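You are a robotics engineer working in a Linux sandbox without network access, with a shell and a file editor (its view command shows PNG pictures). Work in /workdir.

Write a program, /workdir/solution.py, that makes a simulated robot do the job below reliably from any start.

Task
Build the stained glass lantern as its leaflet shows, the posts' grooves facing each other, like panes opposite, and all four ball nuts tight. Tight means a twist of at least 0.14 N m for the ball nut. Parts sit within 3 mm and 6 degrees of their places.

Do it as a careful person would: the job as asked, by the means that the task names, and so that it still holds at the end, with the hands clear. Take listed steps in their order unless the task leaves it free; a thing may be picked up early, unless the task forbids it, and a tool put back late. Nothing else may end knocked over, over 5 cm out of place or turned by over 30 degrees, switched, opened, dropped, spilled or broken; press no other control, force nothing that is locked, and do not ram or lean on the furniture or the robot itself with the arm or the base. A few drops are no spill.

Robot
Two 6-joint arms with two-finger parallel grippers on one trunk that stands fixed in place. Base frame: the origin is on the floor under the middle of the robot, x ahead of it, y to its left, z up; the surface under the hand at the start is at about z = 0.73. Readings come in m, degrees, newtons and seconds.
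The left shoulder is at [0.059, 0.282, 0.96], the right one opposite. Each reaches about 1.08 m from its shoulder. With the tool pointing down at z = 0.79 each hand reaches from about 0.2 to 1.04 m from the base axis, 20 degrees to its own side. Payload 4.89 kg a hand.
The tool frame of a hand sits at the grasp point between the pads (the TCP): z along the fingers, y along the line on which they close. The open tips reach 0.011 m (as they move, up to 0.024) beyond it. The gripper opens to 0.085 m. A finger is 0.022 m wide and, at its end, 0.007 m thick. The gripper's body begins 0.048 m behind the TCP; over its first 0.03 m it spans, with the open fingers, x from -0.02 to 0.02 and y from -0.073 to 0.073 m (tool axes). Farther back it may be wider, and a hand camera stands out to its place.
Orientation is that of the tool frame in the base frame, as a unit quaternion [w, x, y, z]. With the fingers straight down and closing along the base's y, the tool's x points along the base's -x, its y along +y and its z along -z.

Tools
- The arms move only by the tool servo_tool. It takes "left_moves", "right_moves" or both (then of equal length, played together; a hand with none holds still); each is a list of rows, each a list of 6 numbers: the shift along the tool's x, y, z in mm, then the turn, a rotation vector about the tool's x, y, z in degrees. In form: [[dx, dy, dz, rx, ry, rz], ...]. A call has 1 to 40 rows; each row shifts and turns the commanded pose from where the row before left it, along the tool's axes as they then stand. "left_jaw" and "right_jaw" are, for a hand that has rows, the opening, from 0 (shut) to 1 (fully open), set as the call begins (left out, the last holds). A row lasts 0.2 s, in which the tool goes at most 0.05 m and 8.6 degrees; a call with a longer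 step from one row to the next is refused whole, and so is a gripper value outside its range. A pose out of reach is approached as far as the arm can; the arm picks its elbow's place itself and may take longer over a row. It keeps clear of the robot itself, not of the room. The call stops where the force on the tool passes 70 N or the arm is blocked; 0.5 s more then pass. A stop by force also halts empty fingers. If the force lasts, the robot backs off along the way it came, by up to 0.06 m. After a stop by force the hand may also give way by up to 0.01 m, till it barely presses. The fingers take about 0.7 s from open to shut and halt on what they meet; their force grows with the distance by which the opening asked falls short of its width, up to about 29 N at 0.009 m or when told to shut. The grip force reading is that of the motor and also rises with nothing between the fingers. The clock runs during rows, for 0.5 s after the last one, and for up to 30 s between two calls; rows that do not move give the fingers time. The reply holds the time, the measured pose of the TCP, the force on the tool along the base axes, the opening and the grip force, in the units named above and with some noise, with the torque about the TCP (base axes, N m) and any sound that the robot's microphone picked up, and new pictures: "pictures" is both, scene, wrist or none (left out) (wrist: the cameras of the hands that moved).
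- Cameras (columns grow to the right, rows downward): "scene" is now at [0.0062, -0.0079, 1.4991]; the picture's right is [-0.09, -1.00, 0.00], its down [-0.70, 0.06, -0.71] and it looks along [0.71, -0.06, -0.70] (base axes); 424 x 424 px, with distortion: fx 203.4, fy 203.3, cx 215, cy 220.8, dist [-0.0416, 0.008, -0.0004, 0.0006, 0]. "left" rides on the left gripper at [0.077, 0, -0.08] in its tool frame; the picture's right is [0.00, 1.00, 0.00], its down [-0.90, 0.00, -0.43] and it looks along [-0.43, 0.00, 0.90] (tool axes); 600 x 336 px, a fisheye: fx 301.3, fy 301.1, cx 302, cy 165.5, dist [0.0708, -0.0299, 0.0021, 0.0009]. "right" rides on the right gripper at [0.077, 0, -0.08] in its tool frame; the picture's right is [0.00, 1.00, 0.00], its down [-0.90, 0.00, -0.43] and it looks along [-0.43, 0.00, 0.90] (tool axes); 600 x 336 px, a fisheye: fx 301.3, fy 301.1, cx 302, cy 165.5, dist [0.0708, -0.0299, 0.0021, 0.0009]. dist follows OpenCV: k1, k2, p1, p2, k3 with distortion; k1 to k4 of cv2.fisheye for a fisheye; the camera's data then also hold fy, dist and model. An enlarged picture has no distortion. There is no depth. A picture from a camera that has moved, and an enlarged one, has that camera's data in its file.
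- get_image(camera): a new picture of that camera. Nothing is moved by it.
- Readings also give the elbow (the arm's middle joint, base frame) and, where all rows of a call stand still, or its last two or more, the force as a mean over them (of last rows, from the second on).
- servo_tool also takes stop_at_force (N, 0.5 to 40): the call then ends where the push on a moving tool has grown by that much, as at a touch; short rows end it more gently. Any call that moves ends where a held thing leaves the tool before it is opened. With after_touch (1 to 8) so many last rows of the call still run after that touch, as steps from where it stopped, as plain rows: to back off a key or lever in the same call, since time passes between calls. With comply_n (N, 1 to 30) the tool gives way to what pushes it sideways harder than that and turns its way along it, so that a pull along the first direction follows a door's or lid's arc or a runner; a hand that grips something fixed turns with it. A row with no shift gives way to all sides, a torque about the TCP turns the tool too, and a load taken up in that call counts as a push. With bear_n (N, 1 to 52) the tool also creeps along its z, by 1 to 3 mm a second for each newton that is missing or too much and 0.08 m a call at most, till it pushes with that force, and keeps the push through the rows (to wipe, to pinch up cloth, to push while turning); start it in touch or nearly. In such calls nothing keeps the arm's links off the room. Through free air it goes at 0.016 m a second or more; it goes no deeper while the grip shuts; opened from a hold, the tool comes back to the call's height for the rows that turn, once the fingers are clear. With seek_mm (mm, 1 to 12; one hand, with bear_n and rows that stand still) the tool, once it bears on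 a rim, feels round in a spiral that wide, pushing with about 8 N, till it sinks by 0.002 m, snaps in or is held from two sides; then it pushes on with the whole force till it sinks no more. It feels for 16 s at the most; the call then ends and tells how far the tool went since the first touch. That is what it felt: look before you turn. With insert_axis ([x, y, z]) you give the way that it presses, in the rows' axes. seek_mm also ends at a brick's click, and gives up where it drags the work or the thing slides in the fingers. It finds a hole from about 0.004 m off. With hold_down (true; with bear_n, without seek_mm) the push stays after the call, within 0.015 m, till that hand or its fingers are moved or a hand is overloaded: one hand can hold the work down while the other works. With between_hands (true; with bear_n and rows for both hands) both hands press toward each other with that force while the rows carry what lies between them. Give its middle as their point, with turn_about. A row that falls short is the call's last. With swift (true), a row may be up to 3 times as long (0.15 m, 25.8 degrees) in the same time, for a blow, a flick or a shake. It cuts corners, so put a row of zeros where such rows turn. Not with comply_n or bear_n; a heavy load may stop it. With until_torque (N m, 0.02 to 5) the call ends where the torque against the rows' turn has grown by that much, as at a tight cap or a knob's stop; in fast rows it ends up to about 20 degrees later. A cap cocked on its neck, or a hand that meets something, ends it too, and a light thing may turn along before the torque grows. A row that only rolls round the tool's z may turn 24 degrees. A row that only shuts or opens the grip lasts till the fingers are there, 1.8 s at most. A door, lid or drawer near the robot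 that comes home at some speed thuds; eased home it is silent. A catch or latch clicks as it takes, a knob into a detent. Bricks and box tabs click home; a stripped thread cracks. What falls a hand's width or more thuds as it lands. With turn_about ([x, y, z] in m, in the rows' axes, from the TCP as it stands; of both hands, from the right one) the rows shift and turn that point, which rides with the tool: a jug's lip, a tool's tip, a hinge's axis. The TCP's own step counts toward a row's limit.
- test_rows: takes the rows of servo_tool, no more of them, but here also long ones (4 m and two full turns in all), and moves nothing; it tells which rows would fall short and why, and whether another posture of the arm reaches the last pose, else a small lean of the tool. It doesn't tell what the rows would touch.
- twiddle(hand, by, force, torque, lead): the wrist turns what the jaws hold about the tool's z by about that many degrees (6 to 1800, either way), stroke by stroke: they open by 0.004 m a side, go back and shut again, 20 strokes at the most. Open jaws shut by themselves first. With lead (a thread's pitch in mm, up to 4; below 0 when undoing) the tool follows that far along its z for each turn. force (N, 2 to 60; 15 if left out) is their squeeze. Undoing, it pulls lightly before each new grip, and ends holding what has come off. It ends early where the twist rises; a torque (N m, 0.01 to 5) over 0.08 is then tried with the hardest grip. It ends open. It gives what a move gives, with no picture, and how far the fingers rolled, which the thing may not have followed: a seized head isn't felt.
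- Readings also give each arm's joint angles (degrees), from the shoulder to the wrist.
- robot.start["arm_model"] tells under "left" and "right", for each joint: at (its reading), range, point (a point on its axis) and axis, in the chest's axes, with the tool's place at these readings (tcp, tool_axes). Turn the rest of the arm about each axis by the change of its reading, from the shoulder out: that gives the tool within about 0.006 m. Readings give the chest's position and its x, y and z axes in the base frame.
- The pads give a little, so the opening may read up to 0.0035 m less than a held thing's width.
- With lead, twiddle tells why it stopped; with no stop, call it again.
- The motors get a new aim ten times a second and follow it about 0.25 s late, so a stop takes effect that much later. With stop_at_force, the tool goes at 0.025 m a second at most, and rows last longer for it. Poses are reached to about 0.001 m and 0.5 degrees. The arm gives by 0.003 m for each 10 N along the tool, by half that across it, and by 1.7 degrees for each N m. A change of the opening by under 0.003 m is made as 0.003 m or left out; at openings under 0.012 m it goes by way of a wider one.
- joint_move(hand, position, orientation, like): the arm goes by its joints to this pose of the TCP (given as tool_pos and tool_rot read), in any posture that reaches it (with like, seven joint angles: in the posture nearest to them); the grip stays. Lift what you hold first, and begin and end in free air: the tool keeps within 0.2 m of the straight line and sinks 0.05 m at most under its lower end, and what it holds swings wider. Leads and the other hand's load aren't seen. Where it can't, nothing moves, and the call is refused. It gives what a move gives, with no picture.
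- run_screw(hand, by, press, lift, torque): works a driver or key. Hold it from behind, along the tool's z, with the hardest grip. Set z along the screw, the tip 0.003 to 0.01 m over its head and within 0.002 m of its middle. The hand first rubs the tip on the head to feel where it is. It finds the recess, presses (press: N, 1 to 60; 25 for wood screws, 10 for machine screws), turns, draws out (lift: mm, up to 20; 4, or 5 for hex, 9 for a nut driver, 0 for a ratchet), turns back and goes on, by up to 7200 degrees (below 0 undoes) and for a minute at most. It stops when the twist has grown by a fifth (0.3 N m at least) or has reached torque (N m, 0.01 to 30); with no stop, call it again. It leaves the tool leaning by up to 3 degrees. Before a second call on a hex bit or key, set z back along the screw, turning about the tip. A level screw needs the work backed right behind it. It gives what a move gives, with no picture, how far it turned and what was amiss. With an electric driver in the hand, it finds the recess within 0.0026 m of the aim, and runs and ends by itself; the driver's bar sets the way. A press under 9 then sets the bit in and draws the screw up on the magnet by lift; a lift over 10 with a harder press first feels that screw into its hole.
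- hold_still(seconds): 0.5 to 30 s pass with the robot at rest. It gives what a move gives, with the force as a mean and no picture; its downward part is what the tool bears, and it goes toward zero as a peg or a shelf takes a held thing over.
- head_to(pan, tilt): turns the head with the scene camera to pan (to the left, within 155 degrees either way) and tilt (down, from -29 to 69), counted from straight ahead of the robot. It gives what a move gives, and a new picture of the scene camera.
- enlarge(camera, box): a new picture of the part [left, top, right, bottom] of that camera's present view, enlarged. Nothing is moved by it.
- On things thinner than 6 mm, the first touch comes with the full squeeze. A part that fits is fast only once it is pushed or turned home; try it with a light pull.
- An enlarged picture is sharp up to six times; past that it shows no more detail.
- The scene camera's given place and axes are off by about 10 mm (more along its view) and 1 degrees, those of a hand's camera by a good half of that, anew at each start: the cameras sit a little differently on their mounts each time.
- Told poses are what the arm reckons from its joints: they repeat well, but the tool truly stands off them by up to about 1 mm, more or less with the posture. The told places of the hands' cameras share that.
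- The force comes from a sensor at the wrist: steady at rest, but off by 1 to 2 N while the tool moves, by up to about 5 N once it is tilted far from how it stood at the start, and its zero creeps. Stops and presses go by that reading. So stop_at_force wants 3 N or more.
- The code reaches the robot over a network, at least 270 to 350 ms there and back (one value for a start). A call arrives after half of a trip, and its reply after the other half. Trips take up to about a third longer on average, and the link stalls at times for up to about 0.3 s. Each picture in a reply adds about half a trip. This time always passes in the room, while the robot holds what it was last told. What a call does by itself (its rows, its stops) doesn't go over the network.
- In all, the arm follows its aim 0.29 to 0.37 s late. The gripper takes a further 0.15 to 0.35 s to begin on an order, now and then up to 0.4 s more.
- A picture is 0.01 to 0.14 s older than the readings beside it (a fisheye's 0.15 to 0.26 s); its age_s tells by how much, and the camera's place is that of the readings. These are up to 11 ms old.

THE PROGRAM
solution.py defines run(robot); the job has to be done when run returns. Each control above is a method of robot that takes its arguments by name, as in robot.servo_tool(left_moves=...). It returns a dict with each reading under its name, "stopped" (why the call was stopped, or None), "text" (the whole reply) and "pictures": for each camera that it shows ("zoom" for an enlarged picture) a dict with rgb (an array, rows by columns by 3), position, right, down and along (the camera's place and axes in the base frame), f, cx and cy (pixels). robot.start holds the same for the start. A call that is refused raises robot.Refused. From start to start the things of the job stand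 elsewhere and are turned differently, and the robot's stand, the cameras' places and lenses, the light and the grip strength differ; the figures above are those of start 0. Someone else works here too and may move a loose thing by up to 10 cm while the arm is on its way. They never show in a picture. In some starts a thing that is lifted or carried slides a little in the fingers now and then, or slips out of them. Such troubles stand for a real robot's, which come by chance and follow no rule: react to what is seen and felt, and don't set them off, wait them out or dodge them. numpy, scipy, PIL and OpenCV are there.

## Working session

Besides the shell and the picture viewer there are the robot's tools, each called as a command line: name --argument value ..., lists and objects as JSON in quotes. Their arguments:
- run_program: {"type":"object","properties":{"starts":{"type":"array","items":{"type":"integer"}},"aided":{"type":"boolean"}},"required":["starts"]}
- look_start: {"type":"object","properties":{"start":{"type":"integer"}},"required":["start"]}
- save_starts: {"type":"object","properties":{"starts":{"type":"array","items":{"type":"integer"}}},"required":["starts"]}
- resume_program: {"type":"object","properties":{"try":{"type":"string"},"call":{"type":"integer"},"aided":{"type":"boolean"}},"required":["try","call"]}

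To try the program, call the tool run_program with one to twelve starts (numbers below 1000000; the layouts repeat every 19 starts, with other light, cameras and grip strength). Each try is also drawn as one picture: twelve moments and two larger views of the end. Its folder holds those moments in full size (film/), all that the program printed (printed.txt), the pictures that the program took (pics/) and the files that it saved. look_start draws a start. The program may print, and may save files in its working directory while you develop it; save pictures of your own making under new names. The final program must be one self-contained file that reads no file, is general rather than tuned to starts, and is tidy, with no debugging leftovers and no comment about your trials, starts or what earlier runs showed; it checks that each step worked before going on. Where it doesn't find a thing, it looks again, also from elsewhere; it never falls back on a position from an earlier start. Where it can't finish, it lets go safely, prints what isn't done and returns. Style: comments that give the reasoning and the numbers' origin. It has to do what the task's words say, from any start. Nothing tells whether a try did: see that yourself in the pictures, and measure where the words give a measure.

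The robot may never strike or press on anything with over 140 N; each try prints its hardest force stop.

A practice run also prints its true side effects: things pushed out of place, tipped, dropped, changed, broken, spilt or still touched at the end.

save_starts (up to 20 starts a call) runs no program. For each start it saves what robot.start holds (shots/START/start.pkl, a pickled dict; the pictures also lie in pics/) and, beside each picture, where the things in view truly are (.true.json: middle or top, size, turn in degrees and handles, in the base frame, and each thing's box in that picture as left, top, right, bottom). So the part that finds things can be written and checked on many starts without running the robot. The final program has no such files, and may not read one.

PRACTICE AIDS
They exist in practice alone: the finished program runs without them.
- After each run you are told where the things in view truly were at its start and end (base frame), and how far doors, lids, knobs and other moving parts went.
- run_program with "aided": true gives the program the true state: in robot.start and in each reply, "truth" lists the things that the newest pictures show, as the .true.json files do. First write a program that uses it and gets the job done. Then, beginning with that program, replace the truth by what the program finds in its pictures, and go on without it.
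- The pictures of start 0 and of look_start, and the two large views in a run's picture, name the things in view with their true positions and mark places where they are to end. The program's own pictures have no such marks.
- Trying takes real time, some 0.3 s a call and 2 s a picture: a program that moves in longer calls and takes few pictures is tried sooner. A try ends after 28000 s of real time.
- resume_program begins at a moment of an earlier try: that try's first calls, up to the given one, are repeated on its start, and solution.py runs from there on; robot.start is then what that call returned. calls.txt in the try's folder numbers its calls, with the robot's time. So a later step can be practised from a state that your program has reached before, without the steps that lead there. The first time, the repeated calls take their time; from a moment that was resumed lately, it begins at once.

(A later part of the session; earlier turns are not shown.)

```bash
cd /workdir && cat src/a_geom.py src/b_parts.py src/c_vision.py
```

```text
from collections import namedtuple
from copy import copy
from functools import lru_cache

import cv2
import numpy as np
from scipy.spatial.transform import Rotation

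# ---------------------------------------------------------------- geometry
# Lengths are in mm and angles in degrees throughout. A pose is a 4 x 4 matrix.

X, Y, Z = np.eye(3)


def rot(vector):
    """Rotation matrix of a rotation vector."""
    return cv2.Rodrigues(np.radians(np.asarray(vector, float)))[0]


def rotvec(matrix):
    return Rotation.from_matrix(matrix[:3, :3]).as_rotvec(degrees=True)


def pose(place=(0, 0, 0), turn=np.eye(3)):
    out = np.eye(4)
    out[:3, :3], out[:3, 3] = turn[:3, :3], place
    return out


def shift(x=0.0, y=0.0, z=0.0):
    return pose((x, y, z))


def spin(axis, angle):
    return pose(turn=rot(np.asarray(axis) * angle))


def flat(place, yaw=0.0):
    """Pose of a thing that stands level."""
    return pose(place, rot(Z * yaw))


def nudge(x):
    """Pose of three shifts and a rotation vector."""
    return pose(x[:3], rot(x[3:6]))


def inv(T):
    return pose(-T[:3, :3].T @ T[:3, 3], T[:3, :3].T)


def apply(T, points):
    return np.asarray(points, float) @ T[:3, :3].T + T[:3, 3]


def at(T):
    return T[:3, 3].copy()


def norm(v):
    return float(np.linalg.norm(v))


def unit(v):
    return np.asarray(v, float) / max(norm(v), 1e-9)


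def heading(v):
    return float(np.degrees(np.arctan2(v[1], v[0])))


def yaw_of(T):
    return heading(T[:3, 0])


def tilt_of(T):
    return float(np.degrees(np.arccos(np.clip(T[2, 2], -1, 1))))


def wrap(angle, period=360.0):
    return (angle + period / 2) % period - period / 2


class Shape:
    """A surface of convex quads, and the edges by which a picture shows it.

    An edge is (vertex, vertex, face, face). With faces -1 it is a crease and always shows;
    else it lies in a smooth surface and shows only where it forms the outline.
    """

    def __init__(self, vertices, faces, edges):
        self.vertices = np.asarray(vertices, float)
        self.faces = np.asarray(faces, int).reshape(-1, 4)
        self.edges = np.asarray(edges, int).reshape(-1, 4)

    def __add__(self, other):
        nv, nf = len(self.vertices), len(self.faces)
        edges = other.edges + [nv, nv, nf, nf]
        edges[other.edges < 0] = -1
        return Shape(np.vstack([self.vertices, other.vertices]),
                     np.vstack([self.faces, other.faces + nv]), np.vstack([self.edges, edges]))

    def placed(self, T):
        return Shape(apply(T, self.vertices), self.faces, self.edges)

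    def blind(self):
        """The same surface, only to hide what lies behind it."""
        return Shape(self.vertices, self.faces, [])


NOTHING = Shape(np.zeros((0, 3)), [], [])


def join(shapes):
    shapes = list(shapes)
    return sum(shapes[1:], shapes[0])


def lathe(profile, sides=24, crease=30):
    """Turns (radius, z) points about z. With four sides it is square, the radius half a side."""
    profile = np.asarray(profile, float)
    angles = (np.arange(sides) + 0.5) * 2 * np.pi / sides
    ring = np.c_[np.cos(angles), np.sin(angles)] * (np.sqrt(2) if sides == 4 else 1)
    vertices = [(*(r * d), z) for r, z in profile for d in ring]
    slope = [heading(d) for d in np.diff(profile, axis=0)]
    faces, edges = [], []
    for i, (r, _) in enumerate(profile):
        for k in range(sides):
            a, b = i * sides + k, i * sides + (k + 1) % sides
            last = i == len(profile) - 1
            if not last:
                faces.append((a, b, b + sides, a + sides))
                if abs(profile[i + 1, 1] - profile[i, 1]) > 0.01:
                    before = i * sides + (k - 1) % sides
                    edges.append((a, a + sides, -1, -1) if sides == 4 else (a, a + sides, a, before))
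            if r > 0.01:
                sharp = i == 0 or last or abs(wrap(slope[i] - slope[i - 1])) > crease
                edges.append((a, b, -1, -1) if sharp else (a, b, a, a - sides))
    return Shape(vertices, faces, edges)


def prism(outline, z0, z1):
    """The walls over a closed outline."""
    n = len(outline)
    vertices = [(x, y, z) for z in (z0, z1) for x, y in outline]
    pairs = [(k, (k + 1) % n) for k in range(n)]
    edges = [e for a, b in pairs for e in ((a, b, -1, -1), (a + n, b + n, -1, -1), (a, a + n, -1, -1))]
    return Shape(vertices, [(a, b, b + n, a + n) for a, b in pairs], edges)


def box(x0, x1, y0, y1, z0, z1):
    walls = prism([(x0, y0), (x1, y0), (x1, y1), (x0, y1)], z0, z1)
    return Shape(walls.vertices, np.vstack([walls.faces, [(0, 1, 2, 3), (4, 5, 6, 7)]]), walls.edges)


# ---------------------------------------------------------------- the kit
# The sizes were measured on the parts. Each part has its origin in the middle of its underside.

TABLE = 730.0           # as the task gives it; the cameras measure the last millimetres
BOARD = 10.0            # the two boards on which the kit is laid out
PITCH, ROWS = 44.0, 130.0       # on their board, posts and panes stand in two rows
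PLATE, RING = 22.0, 2.7         # top of the base plate, and height of the ring on it
ROD_AT, ROD_TOP = 45.05, 150.0
POST_H, PANE_H, PANE_W, PANE_T, FRAME_H = 110.0, 108.0, 77.0, 3.6, 8.0
FRAME_Z = PLATE + POST_H
NUT_Z = FRAME_Z + FRAME_H
ROOF_PLUG = 6.0
LEAFLET_LEAN = 0.15     # mm back for each mm up, at the least
CORNERS = [(1, 1), (-1, 1), (-1, -1), (1, -1)]

ROD = (lathe([(3.45, PLATE), (3.45, 127), (2.9, 130.5)], 4)
       + lathe([(2.95, 130.5), (2.95, 148.5), (2.0, ROD_TOP), (0, ROD_TOP)], 12))
RODS = [ROD.placed(shift(ROD_AT * x, ROD_AT * y)) for x, y in CORNERS]
# The plate's edges are rounded, so its outline shows short of its top and its underside.
BASE = (lathe([(65.85, 1.7), (65.85, PLATE - 1.7), (0, PLATE - 1.7)], 4) + join(RODS)
        + lathe([(27.45, PLATE + RING), (23.45, PLATE + RING)]))
DISH = lathe([(0, 0), (23.1, 0), (23.1, 11.3), (20.05, 11.3), (20.05, 2.2), (0, 2.2)])
LIGHT = lathe([(0, 0), (19.1, 0), (19.1, 14.5), (0, 14.5)])
NUT = lathe([(2.6, 0), (10.05, 0), (10.05, 12.1), (7, 12.1), (3.9, 15), (5.8, 17), (6.55, 21.2),
             (3, 24.2), (0, 25)], 16, 25)
# A post has a square bore, and grooves in its faces toward +x and +y.
POST = (prism([(-10, -10), (10, -10), (10, -2.9), (5.7, -2.9), (5.7, 2.9), (10, 2.9), (10, 10),
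               (2.9, 10), (2.9, 5.7), (-2.9, 5.7), (-2.9, 10), (-10, 10)], 0, POST_H)
        + lathe([(3.95, 0), (3.95, POST_H)], 4)
        + join(box(*r, 0, POST_H).blind() for r in [(-10, -4, -10, 10), (-4, 10, -10, -4), (4, 5.6, -4, 5.6),
                                                    (-4, 4, 4, 5.6), (3, 10, 3, 10)]))
FRAME = (lathe([(31, 0), (59, 0), (59, FRAME_H), (31, FRAME_H), (31, 0)], 4)
         + join(lathe([(3.5, 0), (3.5, FRAME_H)], 12).placed(shift(ROD_AT * x, ROD_AT * y)) for x, y in CORNERS))
ROOF = (lathe([(30, 0), (30, ROOF_PLUG), (35.05, ROOF_PLUG), (35.05, 8.7), (0, 8.7)], 4)
        + lathe([(31, 8.7), (8, 32)], 4).blind() + lathe([(10.05, 32), (10.05, 34.1), (0, 34.1)], 4)
        + lathe([(0, 40.2), (8.95, 40.2), (8.95, 51.7), (0, 51.7)], 16))
TRAY = box(-135, 135, -104.5, 104.5, 0, BOARD)


def make_pane():
    """Glass in the x-z plane with a round lead along each of its four edges."""
    r = PANE_T / 2
    x, z = PANE_W / 2 - r, PANE_H - r

    def lead(length):
        return lathe([(0, -r), (0.7 * r, -0.7 * r), (r, 0), (r, length), (0.7 * r, length + 0.7 * r),
                      (0, length + r)], 8, 60)
    return (join(lead(z - r).placed(shift(s * x, 0, r)) for s in (-1, 1))
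            + join(lead(2 * x).placed(shift(-x, 0, h) @ spin(Y, 90)) for h in (r, z))
            + box(-x, x, -0.8, 0.8, r, z).blind())


PANE = make_pane()


# ---------------------------------------------------------------- the gripper
# The told mount of a hand camera, in the tool frame. The true one is found at each start.
MOUNT = pose((77, 0, -80.2), rot(Y * -25.5) @ rot(Z * 90))
PAD = 11.0              # half a finger's width


def tip_z(opening):
    """How far the finger tips reach beyond the TCP: they swing on links 57.5 mm long."""
    return np.sqrt(57.5 ** 2 - (opening / 2 - 5.7) ** 2) - 33.6


def finger_cover(opening):
    """What the fingers and their links hide from the camera."""
    t, half = tip_z(opening), opening / 2
    return join(box(-x, x, s * (half + near), s * (half + far), t - back, t - front).blind()
                for s in (-1, 1) for x, near, far, front, back in
                [(11.6, 0.2, 7.5, -0.3, 38), (8, 7, 19, 8, 38), (20, 0, 36, 37, 70), (20, -half, 40, 72, 90)])


@lru_cache(None)
def hand_balls(opening):
    """The gripper and its camera as balls (x, y, z, radius) in the tool frame; the last eight are its back part."""
    t, half = tip_z(opening), opening / 2
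    knuckle = np.array([55 + 0.083 * opening, -64 - 0.27 * opening])
    side = [(x, half + 3.5, t - 3.5 - 6 * k, 3.5) for x in (-7.5, -2.5, 2.5, 7.5) for k in range(6)]
    side += [(x, half + y, t - 0.5, 0.5) for x in (-10, 10) for y in (0.5, 6.5)]
    side += [(0, half + 9.5, t - 16, 7.5), (0, half + 11, t - 27, 8.5)]
    for x in (-9, 9):
        for k in np.linspace(0, 1, 4):
            side.append((x, *((1 - k) * np.array([half + 10, t - 45]) + k * np.array([15, -77])), 10.5))
            side.append((x, *((1 - k) * np.array([half + 23, t - 50]) + k * knuckle), 10.5))
    side = np.array(side + [(0, 26, -88, 22), (-38, 8, -102, 20)])
    back = [(0, 0, -85, 22), (55, 0, -107, 13)] + [(83, y, -93, 20) for y in (-14, 0, 14)]
    return np.vstack([side, side * [1, -1, 1, 1], back, [(0, 0, z, 41) for z in (-125, -160, -195)]])


# ---------------------------------------------------------------- fitting shapes to pictures

class Picture:
    """An enlarged (so undistorted) picture, with the pose of the tool that carried the camera."""

    def __init__(self, data, hand):
        self.rgb, self.f, self.middle = data['rgb'], data['f'], np.array([data['cx'], data['cy']])
        axes = Rotation.from_matrix(np.array([data['right'], data['down'], data['along']]).T).as_matrix()
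        self.tool = pose(np.array(data['position']) * 1000, axes) @ inv(MOUNT)
        self.hand, self.own = hand, finger_cover(hand.opening) + hand.carried
        self.plain = False      # a plain picture shows outlines only
        # Logarithms make an edge equally strong in light and in shadow; the 25 tames dark grain.
        self.logs = np.log(cv2.GaussianBlur(self.rgb.astype(np.float32), (0, 0), 0.8) + 25)

    @property
    def camera(self):
        return self.tool @ self.hand.mount

    def pixels(self, points):
        """Pixels of points in the camera's frame."""
        return points[:, :2] / np.maximum(points[:, 2:], 1) * self.f + self.middle

    def project(self, points):
        return self.pixels(apply(inv(self.camera), np.reshape(points, (-1, 3))))

    def holds(self, uv, margin=4):
        height, width = self.rgb.shape[:2]
        return ((uv > margin) & (uv < [width - 1 - margin, height - 1 - margin])).all(-1)

    def cover(self):
        """The hand's own fingers and what they carry, in the base frame."""
        return self.own.placed(self.tool)


def hidden(points, shape):
    """Which points lie behind the shape; both in the camera's frame."""
    quads = shape.vertices[shape.faces]
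    normals = np.cross(quads[:, 2] - quads[:, 0], quads[:, 3] - quads[:, 1])
    offsets = (normals * quads[:, 0]).sum(1)
    share = offsets / (points @ normals.T + 1e-12)
    hit = (share > 0) & (share < 1 - 0.8 / np.linalg.norm(points, axis=1, keepdims=True))
    for k in range(4):
        hit &= points @ (np.cross(quads[:, k], quads[:, (k + 1) % 4]) * np.sign(offsets)[:, None]).T >= 0
    return hit.any(1)


def silhouette(picture, vertices, faces):
    """What these faces, given in the camera's frame, cover of the picture, at half its size."""
    mask = np.zeros(picture.rgb[::2, ::2].shape[:2], np.uint8)
    for quad in np.round(np.clip(picture.pixels(vertices), -1e4, 1e4)[faces] * 4).astype(np.int32):
        cv2.fillConvexPoly(mask, quad, 1, shift=3)
    return mask


def edge_points(picture, shape, spacing):
    """Evenly spaced visible points on the edges of a shape that is given in the camera's frame."""
    V, quads, edges = shape.vertices, shape.vertices[shape.faces], shape.edges
    facing = (np.cross(quads[:, 2] - quads[:, 0], quads[:, 3] - quads[:, 1]) * quads[:, 0]).sum(1) > 0
    edges = edges[((edges[:, 2] < 0) | (facing[edges[:, 2]] != facing[edges[:, 3]])) & (V[edges[:, :2], 2] > 15).all(1)]
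    along = picture.pixels(V[edges[:, 1]]) - picture.pixels(V[edges[:, 0]])
    lengths = np.linalg.norm(along, axis=1)
    ends = np.r_[0, np.cumsum(np.minimum(lengths, 1500))]
    marks = np.arange(spacing / 2, ends[-1], spacing)
    k = np.searchsorted(ends, marks, 'right') - 1
    i, j, t = edges[k, 0], edges[k, 1], (marks - ends[k]) / (ends[k + 1] - ends[k])
    t = (t * V[i, 2] / (t * V[i, 2] + (1 - t) * V[j, 2]))[:, None]
    points = V[i] * (1 - t) + V[j] * t
    uv = picture.pixels(points)
    ok = picture.holds(uv)
    if picture.plain:
        body = silhouette(picture, V, shape.faces[np.isin(shape.faces[:, 0], shape.edges[:, :2])])
        ok[ok] = cv2.erode(body, np.ones((3, 3), np.uint8))[tuple(np.round(uv[ok, ::-1].T / 2).astype(int))] == 0
    ok[ok] = ~hidden(points[ok], shape)
    return i[ok], j[ok], t[ok], uv[ok], (along[k] / lengths[k, None])[ok]


def edges_near(picture, uv, tangents, reach):
    """Offsets and strengths (0 to 1) of the four strongest parallel edges within reach of each point."""
    normals, steps = tangents[:, ::-1] * [-1, 1], np.arange(-reach - 2, reach + 3)
    lines = []
    for side in (-2, 0, 2):
        grid = (uv[:, None] + normals[:, None] * steps[:, None] + tangents[:, None] * side).astype(np.float32)
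        lines.append(cv2.remap(picture.logs, grid[..., 0], grid[..., 1], cv2.INTER_LINEAR,
                               borderMode=cv2.BORDER_REPLICATE))
    mean = sum(lines) / 3
    slope = (np.linalg.norm(mean[:, 2:] - mean[:, :-2], axis=2) / 2
             - np.linalg.norm(lines[2] - lines[0], axis=2)[:, 1:-1] / 4)
    left, mid, right = slope[:, :-2], slope[:, 1:-1], slope[:, 2:]
    peaks = np.where((mid >= left) & (mid > right), np.maximum(mid - 0.008, 0), 0)     # 0.008 is grain
    offsets = steps[2:-2] + np.clip((left - right) / np.minimum(2 * (left + right - 2 * mid), -1e-9), -0.5, 0.5)
    best = np.argsort(-peaks, 1)[:, :4]
    peaks = np.take_along_axis(peaks, best, 1)
    return normals, np.take_along_axis(offsets, best, 1), peaks / (peaks + 0.04)


def fit(pictures, scene, spread, reaches, start=None, spacing=5):
    """Finds the parameters x at which the edges of scene(x) lie on edges of the pictures.

    scene(x) gives one shape for each picture, in its camera's frame; spread says how far from 0
    each parameter may be. Each model point is drawn softly to the edges near it, less and less far.
    Returns x and, for each picture, the share of the points that ended on an edge.
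    """
    spread = np.asarray(spread, float)
    x = np.zeros(len(spread)) if start is None else np.array(start, float)
    quality = np.zeros(len(pictures))
    for reach in reaches:
        moved = [scene(x + 0.01 * step) for step in np.eye(len(x))]
        rows = []
        for n, (picture, shape) in enumerate(zip(pictures, scene(x))):
            i, j, t, uv, tangents = edge_points(picture, shape, spacing)
            if len(i) >= 12:
                normals, offsets, strengths = edges_near(picture, uv, tangents, reach)
                slopes = [((picture.pixels(m[n].vertices[i] * (1 - t) + m[n].vertices[j] * t) - uv) * normals).sum(1)
                          for m in moved]
                rows.append((np.transpose(slopes) / 0.01, offsets, strengths, np.full(len(i), n)))
        if not rows:
            return x, np.zeros(len(pictures))
        J, offsets, strengths, owner = (np.concatenate(part) for part in zip(*rows))
        dx = np.zeros(len(x))
        for sigma in np.geomspace(reach / 2, max(reach / 8, 0.8), 12):
            pull = strengths * np.exp(-0.5 * ((offsets - (J @ dx)[:, None]) / sigma) ** 2)
            pull /= pull.sum(1, keepdims=True) + 0.3
            weight = 0.25 / sigma ** 2          # neighbouring points err alike, so four count as one
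            dx = np.linalg.solve(J.T @ (J * pull.sum(1, keepdims=True)) * weight + np.diag(spread ** -2),
                                 J.T @ (pull * offsets).sum(1) * weight - x / spread ** 2)
        x = x + dx
        near = ((np.abs(offsets - (J @ dx)[:, None]) < 1.6) * strengths).max(1)
        quality = np.array([np.minimum(near[owner == n] * 4, 1).mean() if (owner == n).any() else 0.0
                            for n in range(len(pictures))])
    return x, quality


def fit_pose(pictures, shape, guess, spread, reaches=(16, 8, 4, 3), axes=None, others=None, spacing=5):
    """Pose of one shape near a guess, and the share of its edges that the worst picture confirms.
    spread: shifts along and turns about the given axes. others: a shape that may stand in front."""
    axes = shift(*at(guess)) if axes is None else axes
    rest = inv(axes) @ guess
    cameras = [inv(p.camera) for p in pictures]
    covers = [(p.cover() if others is None else p.cover() + others.blind()).placed(c) for p, c in zip(pictures, cameras)]

    def scene(x):
        return [shape.placed(c @ axes @ nudge(x) @ rest) + cover for c, cover in zip(cameras, covers)]
    x, quality = fit(pictures, scene, np.maximum(spread, 1e-3), reaches, spacing=spacing)
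    return axes @ nudge(x) @ rest, float(quality.min())
```

```bash
cd /workdir && cat src/d_arm.py src/e_hand.py
```

```text
# ---------------------------------------------------------------- room and arm

class Trouble(Exception):
    """A step did not work; the text says why."""


class Lost(Trouble):
    """What a hand held has left its fingers."""


class Room:
    """What the arms must keep clear of, as named lists of boxes (pose of the middle, half sizes)."""

    def __init__(self):
        self.things, self.lists = {}, {}
        self.put('table', np.eye(4), [(-300, 1700, -1500, 1500, 500, TABLE)])
        self.put('trunk', np.eye(4), [(-165, 165, -520, 520, 580, 820), (-110, 50, -70, 70, 800, 1600)])

    def put(self, name, T, boxes):
        """Boxes are (x0, x1, y0, y1, z0, z1) in the frame T."""
        self.things[name] = [(T @ shift(*np.reshape(b, (3, 2)).mean(1)), np.ptp(np.reshape(b, (3, 2)), axis=1) / 2)
                             for b in boxes]
        self.lists = {}

    def remove(self, name):
        self.put(name, np.eye(4), [])

    def gaps(self, balls, without=()):
        """For each ball, how far it stays from the nearest thing."""
        if without not in self.lists:
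            boxes = [b for name, part in self.things.items() for b in part if name not in without]
            self.lists[without] = np.array([b[0] for b in boxes]), np.array([b[1] for b in boxes])
        poses, halves = self.lists[without]
        out = np.abs((balls[None, :, :3] - poses[:, None, :3, 3]) @ poses[:, :3, :3]) - halves[:, None]
        return (np.linalg.norm(np.maximum(out, 0), axis=2) + np.minimum(out.max(2), 0)).min(0) - balls[:, 3]


def hand_pose(place, yaw, pitch=0.0):
    """Fingers down. At yaw 0 the camera is on the robot's side; pitch above 0 raises the camera."""
    return pose(place, rot(Z * yaw) @ rot(Y * (180 + pitch)))


def moved_balls(T, balls):
    return np.c_[apply(T, balls[:, :3]), balls[:, 3]]


def ball_gap(some, others):
    return (np.linalg.norm(some[:, None, :3] - others[:, :3], axis=2) - some[:, 3:] - others[:, 3]).min()


def between(start, goal, step, turn):
    """Evenly spaced poses after start, up to goal."""
    way, angle = at(goal) - at(start), rotvec(inv(start) @ goal)
    count = max(int(np.ceil(max(norm(way) / step, norm(angle) / turn))), 1)
    return [pose(at(start) + way * k / count, start[:3, :3] @ rot(angle * k / count)) for k in range(1, count)] + [goal]


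class Arm:
    """The kinematics of one arm in its usual, elbow-up posture. The lengths are those of arm_model."""
    UPPER, FORE, SIDE, WRIST, HAND = 425.0, 392.0, 133.3, 100.0, 242.0

    def __init__(self, side, start):
        self.sign = 1 if side == 'right' else -1
        self.foot = (np.array(start['chest position']) + start['arm_model'][side]['point'][0]) * 1000

    def joints(self, T):
        """(heading, shoulder, elbow, wrist pitch, wrist tilt, roll) for a tool pose, or None."""
        z = T[:3, 2]
        wrist = at(T) - self.HAND * z - self.foot
        radius = np.hypot(wrist[0], wrist[1])
        if radius < self.SIDE + 60:
            return None
        turn = heading(wrist) - self.sign * np.degrees(np.arcsin(self.SIDE / radius))
        R = rot(Z * turn)
        across = R[:, 1]
        link = unit(np.cross(z, across))
        end = (wrist - self.WRIST * link) @ R
        cosine = (end[0] ** 2 + end[2] ** 2 - self.UPPER ** 2 - self.FORE ** 2) / (2 * self.UPPER * self.FORE)
        if abs(cosine) > 1:
            return None
        elbow = np.arccos(cosine)
        shoulder = np.arctan2(end[0], end[2]) - np.arctan2(self.FORE * np.sin(elbow), self.UPPER + self.FORE * cosine)
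        pitch, tilt = np.arctan2(-link[2], link @ R[:, 0]), np.arcsin(np.clip(z @ across, -1, 1))
        roll = np.arctan2(np.cross(-link, T[:3, 0]) @ z, -link @ T[:3, 0])
        return np.r_[turn, np.degrees([shoulder, elbow, pitch, tilt, roll])]

    def chain(self, q):
        """Tool pose, and the places of the elbow and the three wrist joints."""
        R = rot(Z * q[0])
        elbow = self.foot + R @ rot(Y * q[1]) @ Z * self.UPPER
        first = elbow + R @ rot(Y * (q[1] + q[2])) @ Z * self.FORE
        second = first + R[:, 1] * self.sign * self.SIDE
        R = R @ rot(Y * q[3])
        third = second + R[:, 0] * self.WRIST
        R = R @ rot(X * q[4]) @ rot(Y * 180) @ rot(Z * q[5])
        return pose(third + R[:, 2] * self.HAND, R), np.array([elbow, first, second, third])

    @staticmethod
    def allowed(q, spare=0):
        """Within the joint ranges of arm_model, and clear of the stretched arm and the wrist's dead point."""
        return (q is not None and -85 < q[1] < 105 and 14 + spare < q[2] < 158 and -55 < q[1] + q[2] - q[3] < 260
                and abs(q[4]) < 68 and abs(q[5]) < 172)

    def balls(self, q):
        """Forearm and wrist as balls. The housing at the forearm's end stands out by 70 mm."""
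        elbow, first, second, third = self.chain(q)[1]
        return np.array([(*elbow, 80), *((*(elbow + (first - elbow) * k), 48) for k in (0.3, 0.5, 0.7, 0.85)),
                         (*first, 72), (*(first + second) / 2, 48), (*second, 62), (*third, 62)])



class Hand:
    """One arm with its gripper and camera: readings, pictures and checked moves."""

    def __init__(self, robot, side, room):
        self.robot, self.side, self.room = robot, side, room
        self.arm = Arm(side, robot.start)
        self.lens = {k: v for k, v in robot.start['pictures'][side].items() if k != 'rgb'}
        self.mount = MOUNT
        self.wood = None                    # the table's colour in this camera
        self.table = TABLE                  # the table's height as this arm reckons
        self.carry()
        self.slips = []                     # the camera's told place less the one that the readings give
        self.parking = hand_pose((320, -self.arm.sign * 340, 1100), 0)
        self.other = None
        self.read(robot.start)
        self.parked = self.balls()

    def read(self, reply):
        w, x, y, z = reply[self.side + '_tool_rot']
        self.pose = pose(np.array(reply[self.side + '_tool_pos']) * 1000, Rotation.from_quat([x, y, z, w]).as_matrix())
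        self.force = np.array(reply[self.side + '_force'], float)
        self.torque = np.array(reply[self.side + '_ft_torque'], float)
        self.opening = reply[self.side + '_grip_width'] * 1000
        self.stopped, self.text = reply['stopped'], reply['text']

    def carry(self, part=None):
        """Notes what the hand holds, in the tool frame: as balls to keep clear, and as a shape that blocks the view."""
        self.load = moved_balls(part.held, part.kind.balls) if part else np.zeros((0, 4))
        self.carried = part.kind.bulk.placed(part.held) if part else NOTHING

    # ---- plain moves

    def play(self, poses, opening=None, **options):
        """Runs through these tool poses, one row each; returns why it stopped, or None.
        Rows count from the commanded pose, which lies within a millimetre of the measured one."""
        if opening is not None:
            options[self.side + '_jaw'] = float(np.clip(opening / 85, 0, 1))
        steps = [inv(a) @ b for a, b in zip([self.pose] + poses, poses)]
        rows = [np.round([*at(s), *rotvec(s)], 4).tolist() for s in steps]
        for first in range(0, len(rows), 40):
            self.read(self.robot.servo_tool(**{self.side + '_moves': rows[first:first + 40]}, **options))
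            if len(self.load) and 'left the tool' in (self.stopped or ''):
                raise Lost('it slipped out of the fingers')
            if self.stopped:
                break
        return self.stopped

    def line(self, goal, step=35.0, turn=7.0, rest=0, **options):
        return self.play(between(self.pose, goal, step, turn) + [goal] * rest, **options)

    def rest(self, rows=3, **options):
        return self.play([self.pose] * rows, **options)

    def move(self, way, step=15.0, **options):
        return self.line(shift(*way) @ self.pose, step, **options)

    def settle(self, goal, point=(0, 0, 0), within=0.3, tries=10):
        """Brings a point that rides with the tool to its place; across the tool it counts most.
        The joints stick and then overshoot by some 0.3 mm, so small misses are corrected only in part."""
        for _ in range(tries):
            miss, twist = apply(goal, point) - apply(self.pose, point), rotvec(goal @ inv(self.pose))
            if norm(miss @ goal[:3, :3] * [1, 1, 0.4]) < within and norm(twist) < 0.45:
                break
            pivot = shift(*apply(self.pose, point))
            step = np.r_[miss * max(0.55, 1 - 0.35 / max(norm(miss), 0.1)), twist * (0.8 if norm(twist) > 0.35 else 0)]
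            if self.line(pivot @ nudge(step) @ inv(pivot) @ self.pose, 10, rest=2):
                break

    # ---- planned moves

    def balls(self):
        q = self.arm.joints(self.pose)
        return np.vstack([moved_balls(self.pose, hand_balls(self.opening)), self.arm.balls(q)])

    def clearance(self, T, opening=None, without=(), load=None):
        """The least gap of hand, load and arm at this tool pose; far below zero if it is out of reach."""
        q = self.arm.joints(T)
        if not self.arm.allowed(q):
            return -1e3
        own = moved_balls(T, hand_balls(round(self.opening if opening is None else opening)))
        load = moved_balls(T, self.load if load is None else load)
        links = self.arm.balls(q)
        # The links' places are known less well than the fingers', and the other arm's least.
        return min(self.room.gaps(np.vstack([own, load]), without).min(), self.room.gaps(links).min() - 10,
                   ball_gap(np.vstack([own[-8:], load]), links[:6]),
                   ball_gap(np.vstack([own[-8:], load, links]), self.other.parked) - 25)

    def sweep(self, start, goal):
        """Poses on a straight way, along which the last joint turns evenly and so stays within its range."""
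        rolls = [self.arm.joints(T) for T in (start, goal)]
        if any(q is None for q in rolls):
            return None
        axis = np.cross(start[:3, 2], goal[:3, 2])
        swing = unit(axis) * np.degrees(np.arctan2(norm(axis), start[:3, 2] @ goal[:3, 2]))
        change = rolls[1] - rolls[0]
        count = int(max(norm(at(goal) - at(start)) / 35, (norm(swing) + abs(change[5]) + abs(change[0])) / 8)) + 1
        poses = []
        for k in np.arange(1, count) / count:
            q = self.arm.joints(pose(at(start) * (1 - k) + at(goal) * k, rot(swing * k) @ start[:3, :3]))
            if q is None:
                return None
            poses.append(self.arm.chain(np.r_[q[:5], rolls[0][5] + change[5] * k])[0])
        return poses + [goal]

    def raised(self, T, height):
        """This pose lifted to a height, and drawn toward the shoulder if the arm needs that."""
        T = shift(z=max(height - T[2, 3], 0)) @ T
        for _ in range(30):
            if self.arm.allowed(self.arm.joints(T), 3):
                break
            T = shift(*unit((self.arm.foot - at(T)) * [1, 1, 0]) * 10) @ T
        return T

    def route(self, goal, opening=None, margin=15.0):
        """A clear way to the goal: straight, over the top, or by way of the open space before the robot."""
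        start = self.pose
        opening = max(self.opening, opening or 0)
        ends = [min(self.clearance(T, opening), margin) - 1 for T in (start, goal)]
        if ends[1] < -1:
            return None
        options = [[]]
        for hub in (False, True):
            for height in (850, 900, 950, 1000, 1050, 1100):
                middle = (480, -self.arm.sign * 170, height)
                options.append([self.raised(start, height), *[pose(middle, T) for T in (start, goal) if hub],
                                self.raised(goal, height)])
        for stops in options:
            legs = [self.sweep(a, b) for a, b in zip([start] + stops, stops + [goal])
                    if not np.allclose(a, b, atol=1e-4)]
            if any(leg is None for leg in legs):
                continue
            poses = [start]
            for T in sum(legs, []):
                poses += between(poses[-1], T, 45, 8.4)
            # Over its ends the way may be as tight as they are; it has to open out from there.
            if all(self.clearance(T, opening) >= min(margin, *(gap + 0.1 * norm((at(T) - at(end))[:2])
                                                               for gap, end in zip(ends, (start, goal))))
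                   for a, b in zip(poses, poses[1:]) for T in between(a, b, 18, 8.5)):
                return poses[1:] or [goal]
        return None

    def travel(self, goal, opening=None, rest=2):
        opening = None if len(self.load) else opening
        poses = self.route(goal, opening)
        if poses is None:
            raise Trouble(f'the {self.side} hand has no clear way')
        if self.play(poses + [goal] * rest, opening):
            raise Trouble(f'the {self.side} hand was stopped on its way: {self.stopped}')

    def effort(self, T):
        """A rough count of the rows that it takes to get to a pose."""
        here, there = self.arm.joints(self.pose), self.arm.joints(T)
        return norm(at(T) - at(self.pose)) / 35 + np.abs(there - here)[3:].sum() / 8

    def park(self):
        """Draws the hand back over the near edge of the table, out of the other arm's way."""
        self.travel(self.parking, 85, rest=0)
        self.parked = self.balls()

    # ---- looking

    def viewpoint(self, target, distance, yaw, slant):
        """Tool pose from which the camera sees the target in the free part of its picture, 18 degrees
        from the fingers' direction, along a line that is slant degrees off the vertical."""
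        T = hand_pose((0, 0, 0), yaw, 18 - slant)
        return pose(target - apply(T, at(self.mount) + rot(Y * -18) @ Z * distance), T)

    def yaw(self):
        return heading(-self.pose[:3, 0])

    def look(self, target, distance, yaw, slant, opening, through=None, taken=()):
        """Goes to a free viewpoint as near to the wish as can be. With through (names that do not count)
        nothing may stand in the line of sight; taken are camera poses from which the view has to differ."""
        options = sorted(((abs(turn) / 30 + abs(tip) / 12 + far * 8, distance * (1 + far), yaw + turn, slant + tip)
                          for turn in range(-180, 180, 20) for tip in (0, -12, 12, -24, 24) for far in (0, 0.25, 0.6)))
        for _, *view in options:
            T = self.viewpoint(target, *view)
            ray = at(T @ self.mount) - target
            sight = np.array([(*(target + unit(ray) * d), 9) for d in range(22, 200, 12)])
            if (any(unit(ray) @ unit(at(camera) - target) > np.cos(np.radians(20)) for camera in taken)
                    or through is not None and self.room.gaps(sight, through + ('tray', 'rack')).min() < 0):
                continue
            if self.clearance(T, max(opening, self.opening)) > 18 and self.route(T, opening):
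                return self.travel(T, opening, 3)
        raise Trouble(f'the {self.side} hand has no place to look from')

    def box_round(self, points, margin=1.15):
        """The box of the fisheye picture that holds these points; no enlargement is sharp past six times."""
        seen = apply(inv(self.pose @ self.mount), np.reshape(points, (-1, 3)))
        radius = np.hypot(seen[:, 0], seen[:, 1])
        angle = np.arctan2(radius, seen[:, 2])
        bent = angle * np.polyval(np.r_[self.lens['dist'][::-1], 1], angle ** 2)
        uv = seen[:, :2] * (self.lens['f'] * bent / np.maximum(radius, 1e-6))[:, None] + [self.lens['cx'], self.lens['cy']]
        half = np.clip(np.ptp(uv, axis=0).max() / 2 * margin, 50, 168)
        middle = np.clip((uv.min(0) + uv.max(0)) / 2, half, np.array([600, 336]) - half)
        return [int(round(v)) for v in (*(middle - half), *(middle + half))]

    def picture(self, box):
        picture = Picture(self.robot.enlarge(camera=self.side, box=box)['pictures']['zoom'], self)
        # The camera's told pose is finer than the readings but stands off them by a nearly fixed amount.
        tool = picture.tool
        self.slips.append(np.r_[at(tool) - at(self.pose), rotvec(tool @ inv(self.pose))])
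        slip = np.median(self.slips[-9:], axis=0)
        picture.tool = pose(at(tool) - slip[:3], rot(-slip[3:]) @ tool[:3, :3])
        return picture

    def picture_of(self, points, margin=1.15):
        return self.picture(self.box_round(points, margin))
```

```bash
cd /workdir && cat src/g_kinds.py
```

```text
# ---------------------------------------------------------------- the parts, and how to hold them

# The pose is the tool's, in the part's frame. Fingers that stop short of it by spare still get a hold.
Grasp = namedtuple('Grasp', 'pose width cost spare', defaults=(0, 4))


def round_boxes(radius, height):
    """Three boxes that together hold a cylinder closely."""
    return [(-a * radius, a * radius, -b * radius, b * radius, 0, height) for a, b in ((1, 0.45), (0.8, 0.8), (0.45, 1))]


def diameters(height, width, depth, step=15):
    return [(Z * height, rot(Z * yaw) @ Y, width, depth) for yaw in range(0, 180, step)]


class Kind:
    """What is known of one kind of part.

    boxes: its bulk. skin: the part of its surface that shows the colour by which it is found.
    pinches: (middle, axis, width, depth): where the fingers can shut on it, and how far past that middle
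    their tips may go. Those at the first one's height serve to build it in, with the tips at the height tips.
    rocks: from this tilt it falls back upright; that is well short of where its weight stands over its edge.
    lies: the other tilts at which it can be laid down.
    """

    def __init__(self, shape, boxes, pinches, tips, rocks=0, skin=None, gap=14.0, middle=None, lies=(90, 180)):
        self.shape, self.boxes, self.pinches, self.skin, self.gap = shape, boxes, pinches, skin or shape, gap
        self.rocks, self.tilts = rocks, [*range(0, rocks + 1, 8), *lies]
        self.middle = Z * (middle or (self.skin.vertices[:, 2].max() + self.skin.vertices[:, 2].min()) / 2)
        self.grasps = [Grasp(hand_pose((*place[:2], tips + tip_z(width)), heading(axis) + turn), width)
                       for place, axis, width, _ in pinches if place[2] == pinches[0][0][2] for turn in (-90, 90)]
        self.balls = np.vstack([self.fill(np.reshape(b, (3, 2))) for b in boxes])
        self.bulk = join(box(*b).blind() for b in boxes)

    @staticmethod
    def fill(bounds):
        radius = min(np.ptp(bounds, axis=1).min() / 2, 10)
        lines = [np.linspace(a + radius, b - radius, int((b - a - 2 * radius) / 16 + 1.99)) for a, b in bounds]
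        return np.array([(x, y, z, radius) for x in lines[0] for y in lines[1] for z in lines[2]])

    def wide(self, width):
        return min(width + self.gap, 85)


KINDS = {
    # The base is only slid, by its ring. That is so low that the finger tips have to rest on the plate.
    'base': Kind(BASE, [(-66, 66, -66, 66, 0, PLATE)]
                 + [(x * ROD_AT - 3.5, x * ROD_AT + 3.5, y * ROD_AT - 3.5, y * ROD_AT + 3.5, 0, ROD_TOP) for x, y in CORNERS],
                 diameters(PLATE, 55, 0, 90), PLATE - 0.3),
    # The tips have to end above the ring that takes the dish, and above the dish that takes the light.
    'dish': Kind(DISH, round_boxes(23, 11.3), diameters(5.6, 46.2, 12), 4.5, 72),
    'light': Kind(LIGHT, round_boxes(19, 16), diameters(7.2, 38.2, 12), 7.5, 64, lathe([(19.1, 14.5), (0, 14.5)])),
    'post': Kind(POST, [(-10, 10, -10, 10, 0, POST_H)], diameters(POST_H - 16, 20, 9, 90), POST_H - 27, gap=10, lies=[90]),
    # A pane that lies flat can only be taken by its edges.
    'pane': Kind(PANE, [(-PANE_W / 2, PANE_W / 2, -2, 2, 0, PANE_H)],
                 [(Z * (PANE_H - 16), Y, PANE_T, 12), (Z * (PANE_H - 13), X, PANE_W, 4), (Z * PANE_H / 2, X, PANE_W, 4)],
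                 PANE_H - 28, rocks=-1, lies=[90]),
    'frame': Kind(FRAME, [(-59, 59, -59, -31, 0, FRAME_H), (-59, 59, 31, 59, 0, FRAME_H), (-59, -31, -31, 31, 0, FRAME_H),
                          (31, 59, -31, 31, 0, FRAME_H)],
                  [(45 * s * axis + 4 * Z, axis, 28, 4) for axis in (X, Y) for s in (-1, 1)], 0.8, 48),
    # A nut that has rolled against something can still be taken by its ends.
    'nut': Kind(NUT, round_boxes(10, 12) + [(-6, 6, -6, 6, 12, 25)], diameters(7, 20, 9, 10) + [(Z * 12.5, Z, 25, 9)],
                2.0, 32, middle=8),
    'roof': Kind(ROOF, [(-35, 35, -35, 35, 0, 12), (-22, 22, -22, 22, 12, 24), (-10, 10, -10, 10, 24, 52)],
                 diameters(46, 17.9, 9) + diameters(7.3, 70.1, 7, 90), 37, 48, lathe([(31, 8.7), (8, 32)], 4)),
}


class Part:
    def __init__(self, kind, name):
        self.type, self.kind, self.name = kind, KINDS[kind], name
        self.pose = None        # where it is, or was last seen
        self.lost = False       # it has left the fingers, and has not been looked for since
        self.astray = False     # it has fallen or was moved, so it may lie in any way
        self.missed = []        # tool poses at which the fingers did not get hold of it
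        self.held = None        # its pose in the tool frame, while it is in a hand
        self.taken = None       # the same, as it was when the fingers shut or when it last slid
        self.width = None       # of the pinch in which it is held
        self.seat = None        # its pose in the frame of the base, once it is built in
        self.colours = None     # of a pane, as it stood in its slot

    def grasp(self):
        return Grasp(inv(self.held), self.width)

    def outline(self, T=None, margin=0.0):
        """Corners of its boxes in the base frame."""
        corners = [(x, y, z) for b in np.array(self.kind.boxes) + margin * np.array([-1, 1] * 3)
                   for x in b[:2] for y in b[2:4] for z in b[4:]]
        return apply(self.pose if T is None else T, corners)


def lowest(T, balls):
    return (apply(T, balls[:, :3])[:, 2] - balls[:, 3]).min()


def landings(kind, grasp):
    """(tilt, pose over a table at z = 0) in which a part that is held like this can be set down, the best first.
    Those past kind.rocks leave it lying."""
    balls = moved_balls(grasp.pose, hand_balls(round(grasp.width)))
    fingers = balls[:, 3] < 4
    body = np.vstack([np.c_[kind.shape.vertices, np.zeros(len(kind.shape.vertices))], balls[fingers]])
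    rest = np.vstack([balls[~fingers], moved_balls(grasp.pose, np.array([(0, 0, -Arm.HAND, 76)]))])
    if abs(grasp.pose[2, 1]) > 0.5:         # held by its ends
        options = [(90, hand_pose((0, 0, 0), 0) @ inv(grasp.pose))]
    else:
        options = [(tilt, spin(grasp.pose[:3, 1], sign * tilt)) for tilt in kind.tilts for sign in (1, -1)[:1 + (0 < tilt < 180)]]
    for tilt, T in options:
        T = shift(z=0.7 - lowest(T, body)) @ T
        if lowest(T, rest) > 3 and (T @ grasp.pose)[2, 2] < -0.05:
            yield tilt, T


def leaning_grasps(part):
    """Grasps of a part however it lies, with the hand at any lean. The finger tips go as low as the ground
    lets them or, at a cost, stay higher to clear a board's edge."""
    ground = apply(part.pose, part.kind.shape.vertices)[:, 2].min() + 0.7
    for place, axis, width, depth in part.kind.pinches:
        middle, axis = apply(part.pose, place), part.pose[:3, :3] @ axis
        for y in (axis, -axis) if abs(axis[2]) < 0.5 else ():
            x = unit(np.cross(Z, y))
            for lean in (-33, -22, -11, 0, 11, 22, 33, 45):
                # The more the hand leans, the nearer the lower corner of its pads comes to the middle.
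                side, down = np.sign(lean) * PAD, np.cross(x, y)
                T = (pose(middle, np.c_[x, y, down]) @ shift(-side * (1 - abs(lean) / 45), 0, depth)
                     @ spin(Y, lean) @ shift(side, 0, -tip_z(width)))
                rise = max(ground - min(lowest(T, hand_balls(round(w))) for w in (width, part.kind.wide(width))), 0) / -down[2]
                for back in [rise] + [depth - left for left in (3, 1) if depth - left > rise + 1]:
                    if back < depth - 0.5:
                        yield Grasp(inv(part.pose) @ shift(*-back * down) @ T, width,
                                    abs(lean) / 12 + 8 * abs(y[2]) + 3 * max(back - depth + 4, 0), min(depth - back + 0.5, 5))


# ---------------------------------------------------------------- measuring a part in close pictures

def in_colour(picture, material):
    """The picture with nothing in it but how much each pixel looks like the material."""
    out = copy(picture)
    out.plain = True
    out.logs = np.dstack([cv2.GaussianBlur(MATERIALS[material](*cv2.split(against_table(picture))), (0, 0), 2)] * 3)
    return out


def agreement(picture, shape):
    """For a picture from in_colour: its share inside the shape's outline less that in a band round it."""
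    mask = silhouette(picture, apply(inv(picture.camera), shape.vertices), shape.faces)
    side = int(np.sqrt(mask.sum()) / 6) * 2 + 1
    free = silhouette(picture, apply(inv(picture.hand.mount), picture.own.vertices), picture.own.faces) == 0
    inside, band = free & (mask > 0), free & (cv2.dilate(mask, np.ones((side, side), np.uint8)) > mask)
    share = picture.logs[::2, ::2, 0]
    return float(share[inside].mean() - share[band].mean()) if inside.any() and band.any() else 0.0


def crossing(pictures, points):
    """The point nearest to the rays from each camera through its point."""
    across = [np.eye(3) - np.outer(*[unit(point - at(p.camera))] * 2) for p, point in zip(pictures, points)]
    return np.linalg.lstsq(sum(across), sum(A @ point for A, point in zip(across, points)), rcond=None)[0]


def attitudes(part, yaw):
    """The ways in which a small part may lie: flat, or tilted on a board's edge; a nut mostly on its side."""
    tilts = {'nut': [(90, 20), (68, 30), (112, 30), (20, 60)], 'frame': [(10, 90)]}.get(part.type, [(18, 45)])
    if part.astray and part.type != 'nut':
        tilts += [(8, 90), (35, 30), (55, 30)] + [(tilt, 20) for tilt in (90, 115, 140) if part.type in ('dish', 'light', 'roof')]
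    level = rot(Z * yaw) @ rot({'post': Y * 90, 'pane': X * 90}.get(part.type, Z * 0))
    return [level] + [rot(rot(Z * (yaw + way)) @ Y * tilt) @ level for tilt, step in tilts for way in range(0, 360, step)]


def measure_small(part, pictures, others):
    """Pose of a low part from pictures that show it near where it is expected, and how sure that is."""
    material, heights, pattern, size, yaws = LOOKS[part.type]
    near, kind, points, reach = apply(part.pose, part.kind.middle), part.kind, [], 40 if part.astray else 22
    for picture in pictures:
        view = Overview([picture], near, size + reach, 1.0)
        found = [s for s in view.spots(material, [near[2] - TABLE], pattern, size, yaws, 0.3) if norm(s[1:3] - near[:2]) < reach]
        if not found:
            return part.pose, 0.0
        points.append(np.r_[found[0][1:3], near[2]])
    middle = crossing(pictures, points)
    middle[2] = np.clip(middle[2], TABLE, near[2] + 2 * reach - 32)
    plain = [in_colour(p, material) for p in pictures]

    def score(T):
        return min(agreement(p, kind.skin.placed(T)) for p in plain)
    guesses = sorted((pose(middle - R @ kind.middle, R) for R in attitudes(part, found[0][3])), key=score, reverse=True)
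    fits = [fit_pose(plain, kind.skin, T, (3, 3, 4, 10, 10, 10), (24, 12, 6), shift(*middle), others, 8)[0]
            for T in guesses[:6]]
    if part.type == 'nut':          # polished brass has too many edges of its own
        best = max(fits, key=score)
        return best, score(best)
    level = attitudes(part, found[0][3])[0]
    level = pose(middle - level @ kind.middle, level)
    return max((fit_pose(pictures, kind.shape, T, (2, 2, 3, 6, 6, 4), (16, 8, 4, 3), shift(*middle), others)
                for T in sorted(fits, key=score)[-3:] + [level]), key=lambda r: r[1])


def measure_post(part, pictures, others):
    """A standing post: its four turns differ by the notches in its top."""
    top = Shape(POST.vertices, POST.faces, POST.edges[(POST.vertices[POST.edges[:, :2], 2] > 1).all(1)])
    bar = lathe([(10, 0), (10, POST_H), (0, POST_H)], 4) + lathe([(3.85, POST_H - 0.1), (3.85, POST_H)], 4)
    guess = part.pose
    if part.astray:
        plain = [in_colour(p, 'beech') for p in pictures]
        guess = max((flat((*at(part.pose)[:2] + (x, y), pictures[0].hand.table + z), yaw)
                     for x in range(-14, 15, 4) for y in range(-14, 15, 4) for z in (0, BOARD) for yaw in range(0, 90, 18)),
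                    key=lambda T: sum(agreement(p, bar.placed(T)) for p in plain))
    T = max((fit_pose(pictures, bar, shift(x, y) @ guess, (3, 3, 1, 0.3, 0.3, 5), (24, 12, 6), others=others, spacing=8)
             for x, y in [(0, 0), (3, 0), (-3, 0), (0, 3), (0, -3)]), key=lambda r: r[1])[0]
    T = max((fit_pose(pictures, top, T @ spin(Z, k), (0.3, 0.3, 0.5, 0.01, 0.01, 1), (4, 3), spacing=3)
             for k in range(0, 360, 90)), key=lambda r: r[1])[0]
    return fit_pose(pictures, POST, T, (0.5, 0.5, 1, 0.3, 0.3, 1), (6, 4, 3), others=others)


def measure_pane(part, pictures, others):
    """A pane in its slot, where it leans to one side or the other."""
    return max((fit_pose(pictures, PANE, part.pose @ shift(x, y) @ spin(X, lean), (3, 3, 1, 2, 0.3, 2), (20, 10, 5, 3),
                         part.pose, others) for lean in (-2, 2) for x in (-3, 3) for y in (-5, 0, 5)), key=lambda r: r[1])


def colours(part, pictures, others):
    """The tints of a pane's glass on a 5 mm grid, with NaN where no picture shows it well."""
    grid = np.array([[(x, 0, PANE_H / 2 + z) for z in range(-45, 46, 5)] for x in range(-30, 31, 5)])
    face, out = apply(part.pose, grid.reshape(-1, 3)), np.full((grid.size // 3, 2), np.nan)
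    for picture in pictures:
        if abs(unit(at(picture.camera) - face.mean(0)) @ part.pose[:3, 1]) > 0.12:
            view = inv(picture.camera)
            uv = picture.project(face)
            seen = picture.holds(uv) & ~hidden(apply(view, face), (picture.cover() + others).placed(view))
            out[seen] = against_table(picture)[tuple(uv[seen, ::-1].astype(int).T)][:, :2]
    return out.reshape(*grid.shape[:2], 2)


def follow(part, picture, guess, spread, axes=None, others=None):
    """Pose of a part near a guess from one picture, and how sure that is."""
    if part.type != 'nut':
        return fit_pose([picture], part.kind.shape, guess, spread, (20, 10, 5, 3), axes, others)
    plain = in_colour(picture, 'brass')
    T = fit_pose([plain], NUT, guess, spread, (30, 16, 8, 6), axes, others, 8)[0]
    return T, agreement(plain, NUT.placed(T))


def lead_end(along, across, step):
    """For a patch in which a lead runs down the rows, from its two slopes: how much each spot looks like the
    middle of the lead's round end. Its sides have to lead up to there unbroken, and not go on."""
    def edges(slope, places):
        strength = np.linalg.norm(slope, axis=2)
        kernel = np.zeros((2 * int(12 / step) + 1, 2 * int(r / step + 1) + 1), np.float32)
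        kernel[tuple((np.round(np.array(places) / step).astype(int) + np.array(kernel.shape) // 2).T)] = 1
        return cv2.filter2D(strength / (strength + 0.15), -1, kernel / kernel.sum())
    r = PANE_T / 2
    inside, beyond = np.arange(-12, 0, step), np.arange(r, 2 * r, step)
    cap = [edges(along * c + across * s, [(r * c, r * s)]) for c, s in (rot(Z * a)[:2, 0] for a in range(-50, 51, 25))]
    return (np.mean(cap, axis=0) + edges(across, [(a, b) for a in inside for b in (-r, r)])
            - edges(across, [(a, b) for a in beyond for b in (-r, r)]) - 2 * edges(along, [(a, 0) for a in inside]))


def measure_edge_on(part, picture):
    """A pane that is held by its faces is only a line to the camera. Three marks on that line tell how it has
    slid and turned: its two ends, and the glint on the top corner, 1.4 mm short of that corner's middle."""
    r, step = PANE_T / 2, 0.2
    corners = apply(part.taken, [(s * (PANE_W / 2 - r), 0, z) for s in (-1, 1) for z in (r, PANE_H - r)])
    steps, sides, pads = np.arange(-24, 16, step), np.arange(-4, 4.1, step), shift(z=tip_z(PANE_T) - 6)
    slopes, offsets, margins = [], [], []
    for which, sign, glint in ((X + Z, 1, False), (X - Z, 1, True), (-X - Z, -1, False)):
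        corner = max(corners, key=lambda c: c @ which)
        way = sign * unit(np.cross(Y, corner - at(picture.hand.mount)))
        uv = picture.project(apply(picture.tool, corner + steps[:, None, None] * way + sides[:, None] * Y))
        patch = cv2.remap(picture.logs, *uv.T.reshape(2, len(steps), -1).astype(np.float32), cv2.INTER_LINEAR,
                          borderMode=cv2.BORDER_REPLICATE)
        along, across = np.gradient(patch, step, axis=(0, 1))
        if glint:
            score = cv2.blur(-along[..., 2], (9, 5))[:, np.abs(sides) < 0.7].max(1)
        else:
            score = lead_end(along, across, step)[:, np.abs(sides) < 1.5].max(1)
        score[steps < -12] = -1
        best = steps[score.argmax()]
        margins.append(score.max() - score[np.abs(steps - best) > 2.5].max())
        offsets.append(best - (1.4 if glint else 0.3))
        slopes.append((way[0], way[2], np.radians(way @ np.cross(Y, corner - at(pads)))))
    J = np.array(slopes)            # each mark is good to 0.3 mm, the pose at the grasp to 1 mm and 1 degree
    x, z, turn = np.linalg.solve(J.T @ J + 0.3 ** 2 * np.eye(3), J.T @ offsets)
    pads = picture.tool @ pads
    T = pads @ shift(x, 0, z) @ spin(Y, turn) @ inv(pads) @ picture.tool @ part.taken
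    return inv(picture.tool) @ follow(part, picture, T, (0, 0.5, 0, 0.2, 0, 0.4), pads)[0], min(margins[0], margins[2]) + 0.1


def measure_held(part, picture):
    """Pose of a part in the tool frame. Between the flat pads it can only slide along x and z and turn about y."""
    if part.width == PANE_T:
        return measure_edge_on(part, picture)

    def attempt(x, z, turn, spread):
        return follow(part, picture, pads @ shift(x, 0, z) @ spin(Y, turn) @ inv(pads) @ picture.tool @ part.taken, spread, pads)
    pads = picture.tool @ shift(z=tip_z(part.width) - 6)
    T, quality = attempt(0, 0, 0, (1, 0.7, 0.7, 0.3, 1, 0.4))
    if quality < 0.75:
        slid = max((attempt(x, z, turn, (3, 0.7, 3, 0.5, 5, 0.7)) for x in (-4, 0, 4) for z in (0, 5) for turn in (-8, 0, 8)),
                   key=lambda r: r[1])
        if slid[1] > quality + 0.08:
            T, quality = slid
            part.taken = inv(picture.tool) @ T
    return inv(picture.tool) @ T, quality
```

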